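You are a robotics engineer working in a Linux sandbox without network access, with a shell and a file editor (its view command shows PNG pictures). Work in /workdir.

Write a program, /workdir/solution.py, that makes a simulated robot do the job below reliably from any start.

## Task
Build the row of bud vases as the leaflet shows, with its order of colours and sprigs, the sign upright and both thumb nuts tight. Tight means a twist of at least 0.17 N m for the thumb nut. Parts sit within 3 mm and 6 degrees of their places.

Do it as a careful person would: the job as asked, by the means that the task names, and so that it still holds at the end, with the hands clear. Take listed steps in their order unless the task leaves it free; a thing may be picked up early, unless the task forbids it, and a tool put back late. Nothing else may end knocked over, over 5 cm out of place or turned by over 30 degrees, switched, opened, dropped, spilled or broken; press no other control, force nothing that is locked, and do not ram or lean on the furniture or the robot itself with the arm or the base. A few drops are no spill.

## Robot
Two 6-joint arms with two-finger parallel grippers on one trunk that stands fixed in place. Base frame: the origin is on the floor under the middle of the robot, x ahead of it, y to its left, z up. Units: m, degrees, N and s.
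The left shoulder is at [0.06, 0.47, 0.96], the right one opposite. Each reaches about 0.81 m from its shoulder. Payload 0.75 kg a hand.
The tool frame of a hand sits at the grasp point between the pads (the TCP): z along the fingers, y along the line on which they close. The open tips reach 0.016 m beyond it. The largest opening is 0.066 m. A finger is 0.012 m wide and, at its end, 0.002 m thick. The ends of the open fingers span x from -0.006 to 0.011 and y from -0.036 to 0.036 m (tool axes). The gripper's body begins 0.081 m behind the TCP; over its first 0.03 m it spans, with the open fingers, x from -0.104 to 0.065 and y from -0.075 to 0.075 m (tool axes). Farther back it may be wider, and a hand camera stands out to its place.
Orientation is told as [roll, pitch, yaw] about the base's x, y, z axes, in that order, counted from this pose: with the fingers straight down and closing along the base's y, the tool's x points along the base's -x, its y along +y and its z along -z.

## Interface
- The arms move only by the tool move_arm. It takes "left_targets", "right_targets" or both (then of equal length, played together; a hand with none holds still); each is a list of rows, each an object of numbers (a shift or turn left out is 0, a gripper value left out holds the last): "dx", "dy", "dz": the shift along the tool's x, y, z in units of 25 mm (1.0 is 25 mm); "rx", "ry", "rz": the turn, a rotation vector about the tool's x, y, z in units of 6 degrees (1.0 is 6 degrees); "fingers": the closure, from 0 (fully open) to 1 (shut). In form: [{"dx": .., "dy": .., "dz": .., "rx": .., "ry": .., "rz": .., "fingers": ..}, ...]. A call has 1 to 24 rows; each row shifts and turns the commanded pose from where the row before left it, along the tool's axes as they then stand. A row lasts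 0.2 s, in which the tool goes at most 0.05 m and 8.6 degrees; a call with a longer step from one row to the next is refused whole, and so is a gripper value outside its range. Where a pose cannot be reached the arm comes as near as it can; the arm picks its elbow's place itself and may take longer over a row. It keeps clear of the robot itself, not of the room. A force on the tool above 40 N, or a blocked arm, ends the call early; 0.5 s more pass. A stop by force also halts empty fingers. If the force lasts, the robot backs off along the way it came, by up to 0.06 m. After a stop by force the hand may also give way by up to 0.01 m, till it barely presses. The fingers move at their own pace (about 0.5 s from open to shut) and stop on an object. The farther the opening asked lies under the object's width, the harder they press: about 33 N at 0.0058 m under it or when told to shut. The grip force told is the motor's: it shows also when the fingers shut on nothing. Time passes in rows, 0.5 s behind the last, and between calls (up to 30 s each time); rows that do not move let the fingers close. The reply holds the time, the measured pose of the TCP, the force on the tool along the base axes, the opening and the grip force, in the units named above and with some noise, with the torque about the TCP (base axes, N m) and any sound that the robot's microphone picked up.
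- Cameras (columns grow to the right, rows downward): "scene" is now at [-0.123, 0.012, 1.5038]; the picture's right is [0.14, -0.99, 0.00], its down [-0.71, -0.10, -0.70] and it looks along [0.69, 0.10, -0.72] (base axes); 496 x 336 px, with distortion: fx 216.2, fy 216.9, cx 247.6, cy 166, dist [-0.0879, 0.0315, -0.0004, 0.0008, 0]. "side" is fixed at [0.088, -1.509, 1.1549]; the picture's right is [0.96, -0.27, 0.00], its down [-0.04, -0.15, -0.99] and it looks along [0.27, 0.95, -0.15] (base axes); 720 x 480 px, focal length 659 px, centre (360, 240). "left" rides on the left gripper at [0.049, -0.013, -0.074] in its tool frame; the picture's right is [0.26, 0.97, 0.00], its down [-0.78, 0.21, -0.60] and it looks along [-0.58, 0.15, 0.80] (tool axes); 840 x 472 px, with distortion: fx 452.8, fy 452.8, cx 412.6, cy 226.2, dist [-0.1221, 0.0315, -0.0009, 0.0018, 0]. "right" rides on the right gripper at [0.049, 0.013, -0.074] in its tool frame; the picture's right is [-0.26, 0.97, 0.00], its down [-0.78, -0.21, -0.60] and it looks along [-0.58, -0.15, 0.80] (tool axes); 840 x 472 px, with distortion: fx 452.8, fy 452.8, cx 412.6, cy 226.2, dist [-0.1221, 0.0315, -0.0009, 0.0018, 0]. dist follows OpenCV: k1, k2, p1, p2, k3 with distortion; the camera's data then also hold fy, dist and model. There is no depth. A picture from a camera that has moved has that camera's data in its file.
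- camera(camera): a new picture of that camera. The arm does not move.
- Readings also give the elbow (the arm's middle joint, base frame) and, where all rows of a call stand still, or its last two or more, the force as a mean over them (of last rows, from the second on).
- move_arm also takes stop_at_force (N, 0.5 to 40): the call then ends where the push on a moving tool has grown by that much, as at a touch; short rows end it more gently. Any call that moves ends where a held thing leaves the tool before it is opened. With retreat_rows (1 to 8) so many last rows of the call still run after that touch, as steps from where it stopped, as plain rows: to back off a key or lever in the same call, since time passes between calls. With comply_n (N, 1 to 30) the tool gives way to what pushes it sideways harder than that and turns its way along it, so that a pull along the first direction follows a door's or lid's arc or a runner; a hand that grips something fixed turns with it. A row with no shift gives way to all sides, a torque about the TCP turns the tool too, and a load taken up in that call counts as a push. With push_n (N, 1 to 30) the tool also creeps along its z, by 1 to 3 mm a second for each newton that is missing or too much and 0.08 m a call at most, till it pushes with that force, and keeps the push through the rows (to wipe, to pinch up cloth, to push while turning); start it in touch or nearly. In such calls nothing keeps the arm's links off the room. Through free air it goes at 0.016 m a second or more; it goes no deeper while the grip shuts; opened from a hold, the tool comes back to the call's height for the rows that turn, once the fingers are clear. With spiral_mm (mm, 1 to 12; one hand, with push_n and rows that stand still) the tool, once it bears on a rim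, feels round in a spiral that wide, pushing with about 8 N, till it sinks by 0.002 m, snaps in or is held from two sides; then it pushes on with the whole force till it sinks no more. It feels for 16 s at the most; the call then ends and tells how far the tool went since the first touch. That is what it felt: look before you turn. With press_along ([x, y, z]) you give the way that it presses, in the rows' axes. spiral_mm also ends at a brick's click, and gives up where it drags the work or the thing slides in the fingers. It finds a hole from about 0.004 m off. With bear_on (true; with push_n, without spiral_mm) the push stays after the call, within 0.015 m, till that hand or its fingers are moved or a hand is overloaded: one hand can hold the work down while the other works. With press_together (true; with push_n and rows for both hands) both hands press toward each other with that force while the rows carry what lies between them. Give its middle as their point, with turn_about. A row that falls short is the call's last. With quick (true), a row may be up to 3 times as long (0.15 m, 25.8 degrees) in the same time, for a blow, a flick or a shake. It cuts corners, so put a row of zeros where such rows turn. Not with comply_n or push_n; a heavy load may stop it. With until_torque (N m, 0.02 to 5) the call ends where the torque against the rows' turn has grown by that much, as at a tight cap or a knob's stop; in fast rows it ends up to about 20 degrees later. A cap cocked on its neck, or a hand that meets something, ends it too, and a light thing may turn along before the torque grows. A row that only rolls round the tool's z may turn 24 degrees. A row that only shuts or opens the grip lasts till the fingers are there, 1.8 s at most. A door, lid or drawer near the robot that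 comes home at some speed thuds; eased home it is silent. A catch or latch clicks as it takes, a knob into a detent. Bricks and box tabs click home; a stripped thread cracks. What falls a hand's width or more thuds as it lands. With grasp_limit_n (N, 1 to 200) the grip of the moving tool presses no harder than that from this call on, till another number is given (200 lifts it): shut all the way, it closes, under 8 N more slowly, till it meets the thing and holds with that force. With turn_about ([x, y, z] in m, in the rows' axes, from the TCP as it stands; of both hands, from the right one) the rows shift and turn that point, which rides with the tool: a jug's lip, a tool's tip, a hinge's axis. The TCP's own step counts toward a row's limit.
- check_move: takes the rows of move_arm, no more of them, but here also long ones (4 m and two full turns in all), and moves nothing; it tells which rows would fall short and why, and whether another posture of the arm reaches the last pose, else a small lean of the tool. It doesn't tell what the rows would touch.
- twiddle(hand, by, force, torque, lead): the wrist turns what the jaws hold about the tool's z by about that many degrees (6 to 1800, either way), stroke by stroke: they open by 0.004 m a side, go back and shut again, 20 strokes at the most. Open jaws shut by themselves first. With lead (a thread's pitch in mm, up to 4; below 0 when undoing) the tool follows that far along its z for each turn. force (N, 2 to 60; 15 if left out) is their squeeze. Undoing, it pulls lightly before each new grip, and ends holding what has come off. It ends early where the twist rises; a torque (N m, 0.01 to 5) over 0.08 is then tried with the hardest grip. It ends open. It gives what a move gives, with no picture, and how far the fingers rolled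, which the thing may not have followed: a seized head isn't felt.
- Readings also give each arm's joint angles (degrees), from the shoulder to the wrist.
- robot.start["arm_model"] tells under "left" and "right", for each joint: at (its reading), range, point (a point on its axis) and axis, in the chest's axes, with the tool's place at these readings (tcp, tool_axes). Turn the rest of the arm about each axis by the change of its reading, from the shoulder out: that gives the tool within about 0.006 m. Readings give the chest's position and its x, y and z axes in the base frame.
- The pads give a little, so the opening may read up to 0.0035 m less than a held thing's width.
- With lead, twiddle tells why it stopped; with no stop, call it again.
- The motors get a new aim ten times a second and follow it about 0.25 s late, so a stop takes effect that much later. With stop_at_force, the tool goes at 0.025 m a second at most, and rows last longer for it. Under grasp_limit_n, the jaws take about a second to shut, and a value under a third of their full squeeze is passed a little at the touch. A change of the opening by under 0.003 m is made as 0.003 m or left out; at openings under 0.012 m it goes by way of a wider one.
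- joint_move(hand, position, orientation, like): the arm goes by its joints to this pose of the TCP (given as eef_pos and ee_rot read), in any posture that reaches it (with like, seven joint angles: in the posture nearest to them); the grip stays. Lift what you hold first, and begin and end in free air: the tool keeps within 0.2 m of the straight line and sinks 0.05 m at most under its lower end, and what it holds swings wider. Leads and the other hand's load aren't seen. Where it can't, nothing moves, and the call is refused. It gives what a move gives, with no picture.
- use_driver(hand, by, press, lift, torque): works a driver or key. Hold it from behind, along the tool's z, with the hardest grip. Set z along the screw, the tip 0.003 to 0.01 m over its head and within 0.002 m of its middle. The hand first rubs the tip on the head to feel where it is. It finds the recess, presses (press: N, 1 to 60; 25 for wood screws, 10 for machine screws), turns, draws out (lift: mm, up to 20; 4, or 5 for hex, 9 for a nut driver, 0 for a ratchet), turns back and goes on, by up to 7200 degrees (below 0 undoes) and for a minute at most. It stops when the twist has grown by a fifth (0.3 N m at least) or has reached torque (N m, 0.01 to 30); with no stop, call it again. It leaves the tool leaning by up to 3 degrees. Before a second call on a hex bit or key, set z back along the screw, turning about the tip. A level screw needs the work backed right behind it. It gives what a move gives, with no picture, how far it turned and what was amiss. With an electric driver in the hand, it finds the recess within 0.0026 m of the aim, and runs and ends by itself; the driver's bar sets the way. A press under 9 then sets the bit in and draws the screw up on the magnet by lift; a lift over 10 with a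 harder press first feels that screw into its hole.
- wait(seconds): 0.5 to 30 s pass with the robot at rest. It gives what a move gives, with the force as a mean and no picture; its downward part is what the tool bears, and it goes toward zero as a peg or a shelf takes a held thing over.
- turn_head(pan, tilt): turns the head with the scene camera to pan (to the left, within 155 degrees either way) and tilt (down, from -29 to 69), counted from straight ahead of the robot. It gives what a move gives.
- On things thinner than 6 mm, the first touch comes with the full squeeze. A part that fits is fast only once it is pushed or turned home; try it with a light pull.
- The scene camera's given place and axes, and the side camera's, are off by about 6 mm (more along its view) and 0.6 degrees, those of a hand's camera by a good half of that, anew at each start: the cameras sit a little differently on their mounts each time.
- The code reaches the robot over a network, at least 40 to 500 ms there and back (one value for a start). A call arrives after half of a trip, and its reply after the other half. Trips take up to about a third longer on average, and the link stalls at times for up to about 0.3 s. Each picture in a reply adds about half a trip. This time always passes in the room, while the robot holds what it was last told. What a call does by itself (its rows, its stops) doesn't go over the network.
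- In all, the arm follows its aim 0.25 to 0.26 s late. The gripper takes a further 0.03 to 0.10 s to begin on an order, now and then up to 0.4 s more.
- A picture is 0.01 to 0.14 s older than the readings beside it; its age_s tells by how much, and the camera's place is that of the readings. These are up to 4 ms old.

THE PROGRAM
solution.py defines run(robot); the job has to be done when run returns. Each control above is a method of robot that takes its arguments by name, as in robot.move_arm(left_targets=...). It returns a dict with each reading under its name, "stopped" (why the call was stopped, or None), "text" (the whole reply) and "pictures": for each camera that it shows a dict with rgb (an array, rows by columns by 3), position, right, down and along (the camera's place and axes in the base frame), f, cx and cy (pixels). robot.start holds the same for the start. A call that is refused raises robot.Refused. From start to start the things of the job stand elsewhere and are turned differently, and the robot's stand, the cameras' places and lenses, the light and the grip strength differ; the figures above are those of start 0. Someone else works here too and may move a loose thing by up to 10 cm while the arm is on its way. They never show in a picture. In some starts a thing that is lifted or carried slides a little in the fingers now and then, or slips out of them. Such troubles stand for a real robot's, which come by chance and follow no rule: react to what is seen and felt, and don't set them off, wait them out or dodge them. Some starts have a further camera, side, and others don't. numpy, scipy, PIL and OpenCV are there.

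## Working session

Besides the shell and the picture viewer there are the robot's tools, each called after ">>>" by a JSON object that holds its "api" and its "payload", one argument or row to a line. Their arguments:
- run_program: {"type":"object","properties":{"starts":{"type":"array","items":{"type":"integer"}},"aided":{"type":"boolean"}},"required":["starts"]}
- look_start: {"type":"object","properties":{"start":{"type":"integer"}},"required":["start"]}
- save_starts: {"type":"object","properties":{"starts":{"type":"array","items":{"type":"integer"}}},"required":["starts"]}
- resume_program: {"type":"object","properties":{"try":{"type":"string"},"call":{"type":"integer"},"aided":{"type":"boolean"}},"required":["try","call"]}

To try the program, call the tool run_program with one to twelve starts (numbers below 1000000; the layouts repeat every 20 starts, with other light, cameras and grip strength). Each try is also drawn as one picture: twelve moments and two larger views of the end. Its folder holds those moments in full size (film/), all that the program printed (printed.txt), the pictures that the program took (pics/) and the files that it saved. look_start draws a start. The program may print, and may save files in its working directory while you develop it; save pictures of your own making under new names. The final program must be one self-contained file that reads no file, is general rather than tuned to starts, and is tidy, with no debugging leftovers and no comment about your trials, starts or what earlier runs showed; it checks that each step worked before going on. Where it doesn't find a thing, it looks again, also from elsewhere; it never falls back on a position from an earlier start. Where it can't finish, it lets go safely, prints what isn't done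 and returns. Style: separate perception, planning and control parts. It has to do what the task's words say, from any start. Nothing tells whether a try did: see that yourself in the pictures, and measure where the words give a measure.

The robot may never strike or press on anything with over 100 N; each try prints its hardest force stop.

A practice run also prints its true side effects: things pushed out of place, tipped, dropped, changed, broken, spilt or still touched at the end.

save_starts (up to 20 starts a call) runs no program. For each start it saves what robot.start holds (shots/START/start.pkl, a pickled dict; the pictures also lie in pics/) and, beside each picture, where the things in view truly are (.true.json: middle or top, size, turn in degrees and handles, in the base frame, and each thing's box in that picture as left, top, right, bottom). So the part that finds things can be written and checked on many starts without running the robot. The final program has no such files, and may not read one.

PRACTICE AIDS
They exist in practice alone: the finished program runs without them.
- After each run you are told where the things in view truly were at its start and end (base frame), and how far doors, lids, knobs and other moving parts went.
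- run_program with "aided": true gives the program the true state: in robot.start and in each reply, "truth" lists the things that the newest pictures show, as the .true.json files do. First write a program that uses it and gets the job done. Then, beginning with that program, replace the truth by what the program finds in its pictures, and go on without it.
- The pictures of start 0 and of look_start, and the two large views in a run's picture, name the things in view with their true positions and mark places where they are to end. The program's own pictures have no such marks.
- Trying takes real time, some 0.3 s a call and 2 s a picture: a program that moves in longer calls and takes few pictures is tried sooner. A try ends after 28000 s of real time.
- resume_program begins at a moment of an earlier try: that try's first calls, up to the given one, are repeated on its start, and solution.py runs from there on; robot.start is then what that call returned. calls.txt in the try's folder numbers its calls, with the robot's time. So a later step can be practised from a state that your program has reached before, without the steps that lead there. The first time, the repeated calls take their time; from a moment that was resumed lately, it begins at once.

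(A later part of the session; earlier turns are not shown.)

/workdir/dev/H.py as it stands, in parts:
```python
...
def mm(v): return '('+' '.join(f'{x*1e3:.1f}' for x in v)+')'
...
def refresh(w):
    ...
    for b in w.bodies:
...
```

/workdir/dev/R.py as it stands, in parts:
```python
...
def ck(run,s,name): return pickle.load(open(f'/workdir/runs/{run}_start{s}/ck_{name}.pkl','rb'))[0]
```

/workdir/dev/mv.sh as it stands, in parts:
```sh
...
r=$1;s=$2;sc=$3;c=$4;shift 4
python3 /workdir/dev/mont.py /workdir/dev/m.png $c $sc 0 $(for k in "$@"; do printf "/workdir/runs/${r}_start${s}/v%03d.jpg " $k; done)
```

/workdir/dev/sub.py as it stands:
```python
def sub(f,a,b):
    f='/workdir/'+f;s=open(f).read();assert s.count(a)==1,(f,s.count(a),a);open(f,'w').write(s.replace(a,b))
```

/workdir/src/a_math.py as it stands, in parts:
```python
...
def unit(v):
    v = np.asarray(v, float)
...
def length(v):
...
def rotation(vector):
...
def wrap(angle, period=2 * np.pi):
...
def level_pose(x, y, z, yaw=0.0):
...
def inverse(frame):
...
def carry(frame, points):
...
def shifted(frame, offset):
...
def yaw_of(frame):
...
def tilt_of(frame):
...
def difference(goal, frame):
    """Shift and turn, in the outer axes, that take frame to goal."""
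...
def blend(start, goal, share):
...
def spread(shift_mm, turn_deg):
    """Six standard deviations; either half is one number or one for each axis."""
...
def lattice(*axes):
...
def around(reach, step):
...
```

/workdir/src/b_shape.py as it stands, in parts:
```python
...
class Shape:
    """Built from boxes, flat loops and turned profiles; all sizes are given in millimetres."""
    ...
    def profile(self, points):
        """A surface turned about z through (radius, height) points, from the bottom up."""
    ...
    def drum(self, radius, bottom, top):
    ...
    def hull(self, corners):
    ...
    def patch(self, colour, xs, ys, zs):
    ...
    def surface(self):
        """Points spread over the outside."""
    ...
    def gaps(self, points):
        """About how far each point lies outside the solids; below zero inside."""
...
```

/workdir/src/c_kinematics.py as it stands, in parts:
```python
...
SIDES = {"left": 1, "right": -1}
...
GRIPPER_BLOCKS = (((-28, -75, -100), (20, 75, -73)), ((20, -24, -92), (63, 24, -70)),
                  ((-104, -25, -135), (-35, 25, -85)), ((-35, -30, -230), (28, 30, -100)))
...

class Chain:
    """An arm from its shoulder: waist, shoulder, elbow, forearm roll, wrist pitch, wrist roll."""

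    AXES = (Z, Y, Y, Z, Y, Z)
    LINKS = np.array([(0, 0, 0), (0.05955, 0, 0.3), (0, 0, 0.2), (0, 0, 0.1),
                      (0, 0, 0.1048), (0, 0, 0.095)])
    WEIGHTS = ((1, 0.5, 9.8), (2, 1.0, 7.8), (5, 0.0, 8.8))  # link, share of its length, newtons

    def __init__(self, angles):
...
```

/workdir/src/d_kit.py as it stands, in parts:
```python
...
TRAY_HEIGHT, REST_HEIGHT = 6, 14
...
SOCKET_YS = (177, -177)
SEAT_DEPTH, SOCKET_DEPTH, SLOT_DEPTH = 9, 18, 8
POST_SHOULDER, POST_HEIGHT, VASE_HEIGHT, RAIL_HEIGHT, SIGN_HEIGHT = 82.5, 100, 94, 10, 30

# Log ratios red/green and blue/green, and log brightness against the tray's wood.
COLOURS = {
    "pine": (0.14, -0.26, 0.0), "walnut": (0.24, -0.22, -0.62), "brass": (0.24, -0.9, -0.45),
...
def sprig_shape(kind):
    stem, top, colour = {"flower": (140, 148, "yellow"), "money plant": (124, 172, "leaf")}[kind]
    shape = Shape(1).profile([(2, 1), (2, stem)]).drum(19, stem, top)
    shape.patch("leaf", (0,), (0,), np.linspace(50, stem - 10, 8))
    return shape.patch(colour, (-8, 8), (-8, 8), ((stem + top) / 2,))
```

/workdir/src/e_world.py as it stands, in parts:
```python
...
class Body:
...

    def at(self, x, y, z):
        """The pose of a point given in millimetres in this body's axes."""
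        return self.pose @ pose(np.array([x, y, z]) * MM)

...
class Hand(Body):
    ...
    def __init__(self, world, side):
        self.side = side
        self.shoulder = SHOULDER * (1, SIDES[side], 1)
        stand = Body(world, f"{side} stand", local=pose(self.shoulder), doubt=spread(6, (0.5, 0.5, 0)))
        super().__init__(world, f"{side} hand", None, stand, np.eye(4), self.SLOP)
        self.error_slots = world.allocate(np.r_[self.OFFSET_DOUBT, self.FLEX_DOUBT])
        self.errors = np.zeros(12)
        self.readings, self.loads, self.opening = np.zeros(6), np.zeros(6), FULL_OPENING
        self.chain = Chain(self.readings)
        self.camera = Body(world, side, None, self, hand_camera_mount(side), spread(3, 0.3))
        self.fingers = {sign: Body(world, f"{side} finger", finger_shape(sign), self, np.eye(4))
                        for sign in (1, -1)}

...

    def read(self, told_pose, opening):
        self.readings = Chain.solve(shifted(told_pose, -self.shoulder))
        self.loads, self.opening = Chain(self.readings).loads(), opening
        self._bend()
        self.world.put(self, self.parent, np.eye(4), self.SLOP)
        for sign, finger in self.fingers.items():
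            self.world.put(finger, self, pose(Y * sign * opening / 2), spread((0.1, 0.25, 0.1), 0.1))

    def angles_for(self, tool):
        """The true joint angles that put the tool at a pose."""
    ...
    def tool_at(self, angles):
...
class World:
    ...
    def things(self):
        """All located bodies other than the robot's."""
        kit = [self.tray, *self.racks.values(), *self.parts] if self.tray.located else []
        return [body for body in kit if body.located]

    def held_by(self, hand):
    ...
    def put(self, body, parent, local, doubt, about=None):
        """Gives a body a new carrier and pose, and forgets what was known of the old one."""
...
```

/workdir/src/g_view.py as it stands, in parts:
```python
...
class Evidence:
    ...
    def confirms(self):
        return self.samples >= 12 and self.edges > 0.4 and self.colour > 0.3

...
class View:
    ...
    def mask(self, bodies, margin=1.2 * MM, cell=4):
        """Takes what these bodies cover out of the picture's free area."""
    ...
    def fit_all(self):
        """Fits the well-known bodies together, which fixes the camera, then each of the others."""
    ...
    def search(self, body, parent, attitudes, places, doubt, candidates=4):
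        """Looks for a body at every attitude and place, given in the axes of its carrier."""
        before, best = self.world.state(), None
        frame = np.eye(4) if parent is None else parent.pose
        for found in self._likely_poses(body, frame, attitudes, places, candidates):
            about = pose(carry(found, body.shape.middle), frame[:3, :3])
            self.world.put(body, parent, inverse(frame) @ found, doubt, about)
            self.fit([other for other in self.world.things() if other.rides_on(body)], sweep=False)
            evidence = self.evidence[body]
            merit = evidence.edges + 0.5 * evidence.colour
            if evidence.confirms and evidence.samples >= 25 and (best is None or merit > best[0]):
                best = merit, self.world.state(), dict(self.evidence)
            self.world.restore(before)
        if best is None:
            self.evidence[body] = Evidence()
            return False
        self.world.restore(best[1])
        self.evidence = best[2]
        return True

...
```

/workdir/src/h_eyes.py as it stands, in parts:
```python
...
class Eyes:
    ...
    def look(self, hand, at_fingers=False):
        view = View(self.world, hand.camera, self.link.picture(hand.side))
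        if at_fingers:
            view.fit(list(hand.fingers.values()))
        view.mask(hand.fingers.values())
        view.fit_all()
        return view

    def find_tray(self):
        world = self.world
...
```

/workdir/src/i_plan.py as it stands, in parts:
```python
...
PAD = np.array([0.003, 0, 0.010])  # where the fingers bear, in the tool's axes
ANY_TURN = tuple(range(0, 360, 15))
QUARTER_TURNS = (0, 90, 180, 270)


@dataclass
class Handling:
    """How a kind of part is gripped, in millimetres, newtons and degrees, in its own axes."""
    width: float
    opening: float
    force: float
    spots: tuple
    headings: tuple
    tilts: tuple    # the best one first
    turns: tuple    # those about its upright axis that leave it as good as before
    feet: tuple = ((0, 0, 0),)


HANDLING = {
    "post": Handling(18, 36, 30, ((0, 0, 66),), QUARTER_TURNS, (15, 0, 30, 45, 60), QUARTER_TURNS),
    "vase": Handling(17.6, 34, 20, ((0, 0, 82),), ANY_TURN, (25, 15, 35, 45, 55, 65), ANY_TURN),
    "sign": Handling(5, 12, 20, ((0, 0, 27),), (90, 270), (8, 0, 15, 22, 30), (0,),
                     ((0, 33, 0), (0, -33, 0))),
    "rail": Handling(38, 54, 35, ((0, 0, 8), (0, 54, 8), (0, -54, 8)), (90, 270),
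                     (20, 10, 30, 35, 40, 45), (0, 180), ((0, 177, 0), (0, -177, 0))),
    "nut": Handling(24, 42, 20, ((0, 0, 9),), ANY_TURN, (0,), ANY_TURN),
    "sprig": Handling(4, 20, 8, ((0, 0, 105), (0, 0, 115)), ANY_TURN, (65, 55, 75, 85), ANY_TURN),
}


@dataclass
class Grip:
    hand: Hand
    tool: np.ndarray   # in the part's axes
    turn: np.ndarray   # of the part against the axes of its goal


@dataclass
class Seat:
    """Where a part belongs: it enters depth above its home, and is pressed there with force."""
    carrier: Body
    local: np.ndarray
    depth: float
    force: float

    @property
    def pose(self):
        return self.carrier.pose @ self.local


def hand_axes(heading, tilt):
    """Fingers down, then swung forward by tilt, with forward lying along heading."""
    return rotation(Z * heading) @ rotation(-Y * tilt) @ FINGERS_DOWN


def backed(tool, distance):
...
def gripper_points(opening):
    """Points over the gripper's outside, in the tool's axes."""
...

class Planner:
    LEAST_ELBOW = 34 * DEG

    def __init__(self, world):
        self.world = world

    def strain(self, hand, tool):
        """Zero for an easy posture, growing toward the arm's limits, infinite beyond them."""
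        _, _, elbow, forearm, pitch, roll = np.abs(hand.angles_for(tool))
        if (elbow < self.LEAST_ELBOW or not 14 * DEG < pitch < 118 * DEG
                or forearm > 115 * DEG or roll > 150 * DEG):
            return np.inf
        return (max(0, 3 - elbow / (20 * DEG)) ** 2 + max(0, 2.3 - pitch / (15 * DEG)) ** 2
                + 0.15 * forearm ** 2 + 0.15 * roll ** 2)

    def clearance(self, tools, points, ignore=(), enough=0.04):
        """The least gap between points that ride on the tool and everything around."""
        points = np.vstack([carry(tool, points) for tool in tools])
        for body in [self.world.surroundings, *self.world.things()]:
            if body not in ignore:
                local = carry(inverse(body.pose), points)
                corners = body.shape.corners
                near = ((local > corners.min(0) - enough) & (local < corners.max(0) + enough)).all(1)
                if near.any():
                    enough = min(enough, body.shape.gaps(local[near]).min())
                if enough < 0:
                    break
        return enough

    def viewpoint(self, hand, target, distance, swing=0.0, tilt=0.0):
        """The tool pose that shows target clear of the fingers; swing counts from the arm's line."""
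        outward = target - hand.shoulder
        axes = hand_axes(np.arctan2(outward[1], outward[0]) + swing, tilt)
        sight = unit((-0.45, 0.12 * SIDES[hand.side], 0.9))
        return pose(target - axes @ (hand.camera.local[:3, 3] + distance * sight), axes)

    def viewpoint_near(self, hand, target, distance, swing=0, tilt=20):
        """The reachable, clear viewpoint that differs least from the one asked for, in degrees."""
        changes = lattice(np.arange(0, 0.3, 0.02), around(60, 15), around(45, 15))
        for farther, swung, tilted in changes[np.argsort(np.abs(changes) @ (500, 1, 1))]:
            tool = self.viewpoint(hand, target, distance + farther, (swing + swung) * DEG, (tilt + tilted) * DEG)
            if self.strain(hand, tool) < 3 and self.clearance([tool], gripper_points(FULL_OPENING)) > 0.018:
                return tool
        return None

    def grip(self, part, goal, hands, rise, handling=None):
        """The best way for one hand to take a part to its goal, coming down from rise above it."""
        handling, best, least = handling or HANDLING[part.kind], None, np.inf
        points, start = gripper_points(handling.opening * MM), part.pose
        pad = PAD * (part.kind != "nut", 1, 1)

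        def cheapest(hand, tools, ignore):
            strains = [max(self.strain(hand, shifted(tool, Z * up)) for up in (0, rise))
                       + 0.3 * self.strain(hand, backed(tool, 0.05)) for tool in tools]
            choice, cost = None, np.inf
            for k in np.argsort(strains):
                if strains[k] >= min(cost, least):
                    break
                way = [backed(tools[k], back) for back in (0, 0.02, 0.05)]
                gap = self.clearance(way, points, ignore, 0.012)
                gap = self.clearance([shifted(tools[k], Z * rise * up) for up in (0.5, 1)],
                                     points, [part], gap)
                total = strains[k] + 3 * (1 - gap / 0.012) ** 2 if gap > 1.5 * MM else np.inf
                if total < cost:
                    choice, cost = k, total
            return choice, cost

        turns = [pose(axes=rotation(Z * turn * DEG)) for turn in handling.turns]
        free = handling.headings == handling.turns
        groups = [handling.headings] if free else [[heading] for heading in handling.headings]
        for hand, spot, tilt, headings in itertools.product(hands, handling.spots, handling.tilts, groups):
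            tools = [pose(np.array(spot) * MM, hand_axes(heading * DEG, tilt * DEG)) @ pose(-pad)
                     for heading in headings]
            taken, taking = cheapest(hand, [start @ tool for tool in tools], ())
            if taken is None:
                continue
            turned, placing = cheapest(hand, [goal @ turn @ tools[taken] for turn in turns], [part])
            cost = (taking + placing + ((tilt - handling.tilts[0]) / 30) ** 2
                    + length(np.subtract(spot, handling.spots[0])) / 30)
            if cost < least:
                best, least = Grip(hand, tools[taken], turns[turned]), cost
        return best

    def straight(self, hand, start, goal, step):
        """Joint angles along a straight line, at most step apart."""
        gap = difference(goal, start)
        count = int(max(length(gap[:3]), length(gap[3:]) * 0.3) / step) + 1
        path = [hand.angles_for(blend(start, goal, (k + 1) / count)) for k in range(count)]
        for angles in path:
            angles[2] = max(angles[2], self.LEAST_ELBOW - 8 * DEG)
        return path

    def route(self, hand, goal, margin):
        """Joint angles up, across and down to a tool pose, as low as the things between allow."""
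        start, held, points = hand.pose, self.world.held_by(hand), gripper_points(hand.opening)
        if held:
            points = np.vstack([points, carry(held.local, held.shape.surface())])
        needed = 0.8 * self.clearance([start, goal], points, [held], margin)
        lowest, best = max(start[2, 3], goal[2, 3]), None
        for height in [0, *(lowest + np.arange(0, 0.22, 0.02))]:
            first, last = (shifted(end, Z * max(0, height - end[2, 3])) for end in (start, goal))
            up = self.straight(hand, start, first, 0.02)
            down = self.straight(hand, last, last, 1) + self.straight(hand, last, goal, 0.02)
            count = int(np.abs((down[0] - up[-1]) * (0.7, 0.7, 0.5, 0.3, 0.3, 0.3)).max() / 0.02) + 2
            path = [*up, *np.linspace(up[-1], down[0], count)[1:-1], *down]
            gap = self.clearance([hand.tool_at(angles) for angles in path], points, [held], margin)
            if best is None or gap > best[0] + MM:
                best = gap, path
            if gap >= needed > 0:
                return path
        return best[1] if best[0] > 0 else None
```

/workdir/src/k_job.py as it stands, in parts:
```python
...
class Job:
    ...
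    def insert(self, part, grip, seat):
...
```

```bash
cd /workdir; cat > /tmp/e1.py <<'E'
import sys; sys.path.insert(0,'/workdir/dev')
from sub import sub
sub('src/c_kinematics.py','''class Chain:''','''def gripper_shape():
    shape = Shape()
    for low, high in GRIPPER_BLOCKS:
        shape.hull(lattice(*zip(low, high)))
    return shape


class Chain:''')
sub('src/d_kit.py','9, 18, 8','9, 18, 9')
sub('src/d_kit.py','''
# Log ratios''','''VASE_FLOOR, NUT_TRAVEL = 4, 6

# Log ratios''')
sub('src/d_kit.py','''    stem, top, colour = {"flower": (140, 148, "yellow"), "money plant": (124, 172, "leaf")}[kind]
    shape = Shape(1).profile([(2, 1), (2, stem)]).drum(19, stem, top)
    shape.patch("leaf", (0,), (0,), np.linspace(50, stem - 10, 8))
    return shape.patch(colour, (-8, 8), (-8, 8), ((stem + top) / 2,))''','''    shape = Shape(1).patch("leaf", (0,), (0,), np.linspace(45, 120, 8))
    if kind == "flower":
        shape.profile([(2, 1), (2, 140)]).drum(19, 141, 148)
        return shape.patch("yellow", (-8, 8), (-8, 8), (145,))
    shape.profile([(2, 1), (2, 124)]).drum(8, 124, 140).drum(13, 140, 155).drum(19, 155, 172)
    return shape.patch("leaf", (-5, 5), (-5, 5), (148,))''')
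sub('src/e_world.py','''super().__init__(world, f"{side} hand", None, stand''','''super().__init__(world, f"{side} hand", gripper_shape(), stand''')
sub('src/e_world.py','''    def at(self, x, y, z):''','''    @property
    def known(self):
        return self.located and (self.parent is None or self.parent.known)

    def at(self, x, y, z):''')
sub('src/e_world.py','''        kit = [self.tray, *self.racks.values(), *self.parts] if self.tray.located else []
        return [body for body in kit if body.located]
''','''        return [body for body in (self.tray, *self.racks.values(), *self.parts) if body.known]

    def other(self, hand):
        return next(other for other in self.hands.values() if other is not hand)
''')
sub('src/e_world.py','''    def read(self, told_pose, opening):''','''    @property
    def solids(self):
        return [self, *self.fingers.values()]

    def read(self, told_pose, opening):''')
sub('src/g_view.py','''        return self.samples >= 12 and self.edges > 0.4 and self.colour > 0.3''','''        return self.samples >= 12 and self.edges > 0.6 - 0.6 * min(self.colour, 0.33)''')
sub('src/g_view.py','''            if evidence.confirms and evidence.samples >= 25 and (best is None or merit > best[0]):''','''            if evidence.convinces and (best is None or merit > best[0]):''')
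sub('src/g_view.py','''    @property
    def refutes(self):''','''    @property
    def convinces(self):
        return self.confirms and self.samples >= 25 and self.colour > 0.3

    @property
    def refutes(self):''')
sub('src/h_eyes.py','''        view.fit_all()
        return view

    def find_tray''','''        view.mask(self.world.other(hand).solids, 3 * MM)
        view.fit_all()
        return view

    def find_tray''')
E
python3 /tmp/e1.py
python3 - <<'E'
s=open('/workdir/src/i_plan.py').read()
a=s.index('@dataclass\nclass Handling');b=s.index('def hand_axes')
s=s[:a]+'''@dataclass
class Handling:
    """How a kind of part is gripped, in millimetres, newtons and degrees, in its own axes."""
    width: float
    opening: float
    force: float
    spots: tuple
    headings: tuple
    tilts: tuple               # the best one first
    turns: tuple               # those about its upright axis that leave it as good as before
    feet: tuple = ((0, 0, 0),)
    pad: tuple = (3, 0, 10)    # where the spot lies in the tool's axes
    shut: float = 0            # the opening asked for, which spares a thin part the full squeeze


HANDLING = {
    "post": Handling(18, 36, 30, ((0, 0, 66),), QUARTER_TURNS, (15, 0, 30, 45, 60), QUARTER_TURNS),
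    "vase": Handling(17.6, 34, 20, ((0, 0, 82),), ANY_TURN, (25, 15, 35, 45, 55, 65), ANY_TURN),
    "sign": Handling(5, 12, 20, ((0, 0, 27),), (90, 270), (8, 0, 15, 22, 30), (0,),
                     feet=((0, 33, 0), (0, -33, 0))),
    "rail": Handling(38, 54, 35, ((0, 0, 8), (0, 54, 8), (0, -54, 8)), (90, 270),
                     (20, 10, 30, 35, 40, 45), (0, 180), feet=((0, 177, 0), (0, -177, 0))),
    "nut": Handling(24, 36, 30, ((0, 0, 9),), ANY_TURN, (0,), ANY_TURN, pad=(1, 0, 10)),
    "sprig": Handling(4, 14, 8, ((0, 0, 108), (0, 0, 114)), FINE_TURNS, (60, 52, 45, 68, 76),
                      FINE_TURNS, shut=1.8),
}


@dataclass
class Grip:
    hand: Hand
    tool: np.ndarray   # in the part's axes
    turn: np.ndarray   # of the part against the axes of its goal


class Seat:
    """Where a part belongs, given in mm: it enters depth above that, and is pressed with force."""

    def __init__(self, carrier, place, depth, force, slack=2.2, lean=0.0):
        self.carrier, self.depth, self.force, self.slack = carrier, depth * MM, force, slack * MM
        self.local = pose(np.array(place) * MM, rotation(Y * lean * DEG))

    @property
    def pose(self):
        return self.carrier.pose @ self.local

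    def misses(self, part):
        """How far the part's feet lie above their places, and how far beside them."""
        feet = np.array(HANDLING[part.kind].feet) * MM
        offsets = carry(inverse(self.pose) @ part.pose, feet)[:, None] - feet
        return offsets[..., 2].max(), np.linalg.norm(offsets[..., :2], axis=2).min(1).max()

    def holds(self, part):
        if not part.known:
            return False
        height, aside = self.misses(part)
        own = inverse(self.carrier.pose) @ part.pose
        askew = np.abs(wrap(yaw_of(own) - np.array(HANDLING[part.kind].turns) * DEG)).min()
        lean = 20 * DEG if part.kind == "sprig" else 6 * DEG
        return max(abs(height), aside) < self.slack + 0.8 * MM and max(askew, tilt_of(own)) < lean


'''+s[b:]
s=s.replace('''QUARTER_TURNS = (0''','''FINE_TURNS = tuple(range(0, 360, 4))
QUARTER_TURNS = (0''')
a=s.index('class Planner')
s=s[:a]+'''class Planner:
    LEAST_ELBOW = 34 * DEG
    WRIST_REACH = 0.598

    def __init__(self, world):
        self.world = world

    def strain(self, hand, tool):
        """Zero for an easy posture, growing toward the arm's limits, infinite beyond them."""
        _, _, elbow, forearm, pitch, roll = np.abs(hand.angles_for(tool))
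        if (elbow < self.LEAST_ELBOW or not 14 * DEG < pitch < 118 * DEG
                or forearm > 115 * DEG or roll > 150 * DEG):
            return np.inf
        return (max(0, 3 - elbow / (20 * DEG)) ** 2 + max(0, 2.3 - pitch / (15 * DEG)) ** 2
                + 0.15 * forearm ** 2 + 0.15 * roll ** 2)

    def obstacles(self, *ignored):
        return [body for body in (self.world.surroundings, *self.world.things())
                if not any(map(body.rides_on, ignored))]

    @staticmethod
    def clearance(tools, points, obstacles, enough):
        """The least gap, up to enough, between points that ride on the tool and the obstacles."""
        points = np.vstack([carry(tool, points) for tool in tools])
        for body in obstacles:
            local, corners = carry(inverse(body.pose), points), body.shape.corners
            near = ((local > corners.min(0) - enough) & (local < corners.max(0) + enough)).all(1)
            if near.any():
                enough = min(enough, body.shape.gaps(local[near]).min())
            if enough < 0:
                break
        return enough

    def room(self, hand, tools, enough):
        """The clearance of a hand, with what it holds, from the things and the other hand."""
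        held, points = self.world.held_by(hand), gripper_points(hand.opening)
        if held:
            points = np.vstack([points, carry(held.local, held.shape.surface())])
        obstacles = self.obstacles(hand) + self.world.other(hand).solids
        return self.clearance(tools, points, obstacles, enough)

    def viewpoint(self, hand, target, distance, swing=0, tilt=20):
        """A reachable, clear pose that shows target beside the fingers, as near as can be to the
        one asked for; swing, from the arm's own line, and tilt are in degrees."""
        outward = target - hand.shoulder
        line = np.arctan2(outward[1], outward[0])
        sight = unit((-0.45, 0.12 * SIDES[hand.side], 0.9))
        changes = lattice(np.arange(0, 0.3, 0.02), around(60, 15), around(45, 15))
        for farther, swung, tilted in changes[np.argsort(np.abs(changes) @ (500, 1, 1))]:
            axes = hand_axes(line + (swing + swung) * DEG, (tilt + tilted) * DEG)
            tool = pose(target - axes @ (hand.camera.local[:3, 3] + (distance + farther) * sight), axes)
            if self.strain(hand, tool) < 3 and self.room(hand, [tool], 0.03) > 0.025:
                return tool
        return None

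    def grip(self, part, start, seat, rise):
        """The best way for one hand to lift a part at start by rise and lower it into a seat."""
        handling, best, least = HANDLING[part.kind], None, np.inf
        points, others = gripper_points(handling.opening * MM), self.obstacles(part)

        def cheapest(hand, tools, lift):
            strains = [max(self.strain(hand, shifted(tool, Z * up)) for up in (0, lift))
                       + 0.3 * self.strain(hand, backed(tool, APPROACH)) for tool in tools]
            choice, cost = None, np.inf
            for k in np.argsort(strains):
                if strains[k] >= min(cost, least):
                    break
                way = [backed(tools[k], APPROACH * share) for share in (0, 0.2, 0.5, 1)]
                way += [shifted(way[-1], Z * up) for up in (0.015, 0.04)]
                way += [shifted(tools[k], Z * lift * share) for share in (0.2, 0.5, 1)]
                gap = self.clearance(way, points, others, 0.012)
                total = strains[k] + 3 * (1 - gap / 0.012) ** 2 if gap > 1.5 * MM else np.inf
                if total < cost:
                    choice, cost = k, total
            return choice, cost

        turns = [level_pose(0, 0, 0, turn * DEG) for turn in handling.turns]
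        free = handling.headings == handling.turns
        groups = [handling.headings] if free else [[heading] for heading in handling.headings]
        for hand, spot, tilt, headings in itertools.product(
                self.world.hands.values(), handling.spots, handling.tilts, groups):
            tools = [pose(np.array(spot) * MM, hand_axes(heading * DEG, tilt * DEG))
                     @ pose(-np.array(handling.pad) * MM) for heading in headings]
            taken, taking = cheapest(hand, [start @ tool for tool in tools], rise)
            if taken is None:
                continue
            turned, placing = cheapest(hand, [seat.pose @ turn @ tools[taken] for turn in turns],
                                       seat.depth + HOVER)
            cost = (taking + placing + ((tilt - handling.tilts[0]) / 30) ** 2
                    + length(np.subtract(spot, handling.spots[0])) / 30)
            if cost < least:
                best, least = Grip(hand, tools[taken], turns[turned]), cost
        return best

    def stopover(self, part, seat, rise):
        """A free spot on the table where a part can be stood and taken up again another way."""
        tray, others = self.world.tray, self.obstacles(part)[2:]
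        for x, y in itertools.product((-205, -235), (-20, 20, -60, 60, -110, 110, -170, 170)):
            spot = Seat(tray, (x, y, -TRAY_HEIGHT), 0, 1, slack=5)
            if (self.clearance([spot.pose], part.shape.surface(), others, 0.03) > 0.025
                    and self.grip(part, spot.pose, seat, HOVER)):
                if grip := self.grip(part, part.pose, spot, rise):
                    return spot, grip
        return None, None

    def rise(self, part):
        """How far a part has to be lifted to come free of a rack or seat."""
        points, others = part.shape.surface(), self.obstacles(part)
        return HOVER + next((up for up in np.arange(0, 0.1, 0.004) if self.clearance(
            [shifted(part.pose, Z * up)], points, others, MM) > -2 * MM), 0.1)

    def straight(self, hand, start, goal, step):
        """Joint angles along a straight line, at most step apart, drawn in where it is too far."""
        gap, path = difference(goal, start), []
        count = int(max(length(gap[:3]), length(gap[3:]) * 0.3) / step) + 1
        for k in range(count):
            tool = blend(start, goal, (k + 1) / count)
            wrist = backed(tool, Chain.LINKS[4:, 2].sum())[:3, 3] - hand.parent.position
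            excess = length(wrist[:2]) - np.sqrt(max(self.WRIST_REACH ** 2 - wrist[2] ** 2, 0.01))
            path.append(hand.angles_for(shifted(tool, -unit(wrist * (1, 1, 0)) * max(excess, 0))))
        return path

    def route(self, hand, goal, margin):
        """Joint angles up, across and down to a tool pose, as low as the things between allow."""
        start, best = hand.pose, (0, None)
        for height in [0, *(max(start[2, 3], goal[2, 3]) + np.arange(0, 0.22, 0.015))]:
            first, last = (shifted(end, Z * max(0, height - end[2, 3])) for end in (start, goal))
            up = self.straight(hand, start, first, 0.015)
            down = self.straight(hand, last, last, 1) + self.straight(hand, last, goal, 0.015)
            count = int(np.abs((down[0] - up[-1]) * (0.7, 0.7, 0.5, 0.3, 0.3, 0.3)).max() / 0.02) + 3
            across = np.linspace(up[-1], down[0], count)[1:-1]
            gap = self.room(hand, [hand.tool_at(angles) for angles in across], margin)
            if gap > best[0] + MM:
                best = gap, [*up, *across, down[0], *down]
            if gap >= margin:
                break
        return best[1]


'''
s=s.replace('''ANY_TURN = tuple''','''APPROACH = 0.05                    # the straight way of the fingers to a part
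HOVER = 0.016                      # how far above a seat a part arrives
ANY_TURN = tuple''')
open('/workdir/src/i_plan.py','w').write(s)
E
cat > dev/t11.py <<'E'
from R import *
j=ck('014',3,'railed');w=j.world;refresh(w);R=w.hands['right'];L=w.hands['left'];P=j.planner
for s,k in zip([w.sprigs[i] for i in (2,1,0,5,4,3)],(0,2,4,1,3,5)):
    t=time.time();seat=Seat(w.vases[k],(0,0,4),90,1,12);r=P.rise(s);g=P.grip(s,s.pose,seat,r)
    if g is None: print(k,None);continue
    hd=lambda T:(round(np.arctan2(T[1,2],T[0,2])/DEG),round(180-tilt_of(T)/DEG),(R.angles_for(T)/DEG).round(),round(P.clearance([T],gripper_points(.014),P.obstacles(s),.03)*1e3))
    print(k,r,mm(g.tool[:3,3]),hd(s.pose@g.tool),hd(seat.pose@g.turn@g.tool),round(time.time()-t,1))
    w.put(s,seat.carrier,seat.local,spread(1,1))
E
cd dev; python3 t11.py
```

```text
0 0.056 (-2.0 -7.9 114.5) (77, 66, array([  -6.,   57.,   58.,   70.,   74., -109.]), 25) (35, 68, array([ 64.,  61.,  48., -78.,  27.,  88.]), 10) 0.7
2 0.056 (-1.9 -4.6 123.2) (70, 42, array([  6.,  49.,  60.,  45.,  59., -82.]), 8) (31, 45, array([ 58.,  43.,  68., -36.,  32.,  51.]), 16) 1.5
4 0.056 (-1.5 -4.7 123.2) (74, 43, array([ 11.,  53.,  51.,  43.,  61., -77.]), 9) (14, 45, array([ 55.,  31.,  90., -54.,  34.,  80.]), 16) 1.6
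1 0.056 (0.9 -8.1 114.5) (95, 66, array([  -7.,   54.,   65.,   63.,   88., -123.]), 25) (17, 68, array([ 67.,  58.,  54., -80.,  46.,  99.]), 10) 0.9
3 0.056 (1.0 -5.9 116.5) (99, 50, array([   3.,   49.,   64.,   50.,   80., -114.]), 30) (-3, 52, array([ 63.,  46.,  67., -59.,  57.,  95.]), 10) 0.9
5 0.056 (-2.5 -4.3 117.2) (57, 44, array([ 16.,  32.,  93.,  59.,  33., -91.]), 30) (75, 45, array([ 31.,  27.,  99.,  61.,  34., -90.]), 10) 0.9
```

```bash
cd /workdir; grep -n "def \|^class " src/i_plan.py
```

```text
14:class Handling:
42:class Grip:
48:class Seat:
51:    def __init__(self, carrier, place, depth, force, slack=2.2, lean=0.0):
56:    def pose(self):
59:    def misses(self, part):
65:    def holds(self, part):
75:def hand_axes(heading, tilt):
80:def backed(tool, distance):
84:def gripper_points(opening):
97:class Planner:
101:    def __init__(self, world):
104:    def strain(self, hand, tool):
113:    def obstacles(self, *ignored):
118:    def clearance(tools, points, obstacles, enough):
130:    def room(self, hand, tools, enough):
138:    def viewpoint(self, hand, target, distance, swing=0, tilt=20):
152:    def grip(self, part, start, seat, rise):
157:        def cheapest(hand, tools, lift):
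191:    def stopover(self, part, seat, rise):
202:    def rise(self, part):
208:    def straight(self, hand, start, goal, step):
219:    def route(self, hand, goal, margin):
```

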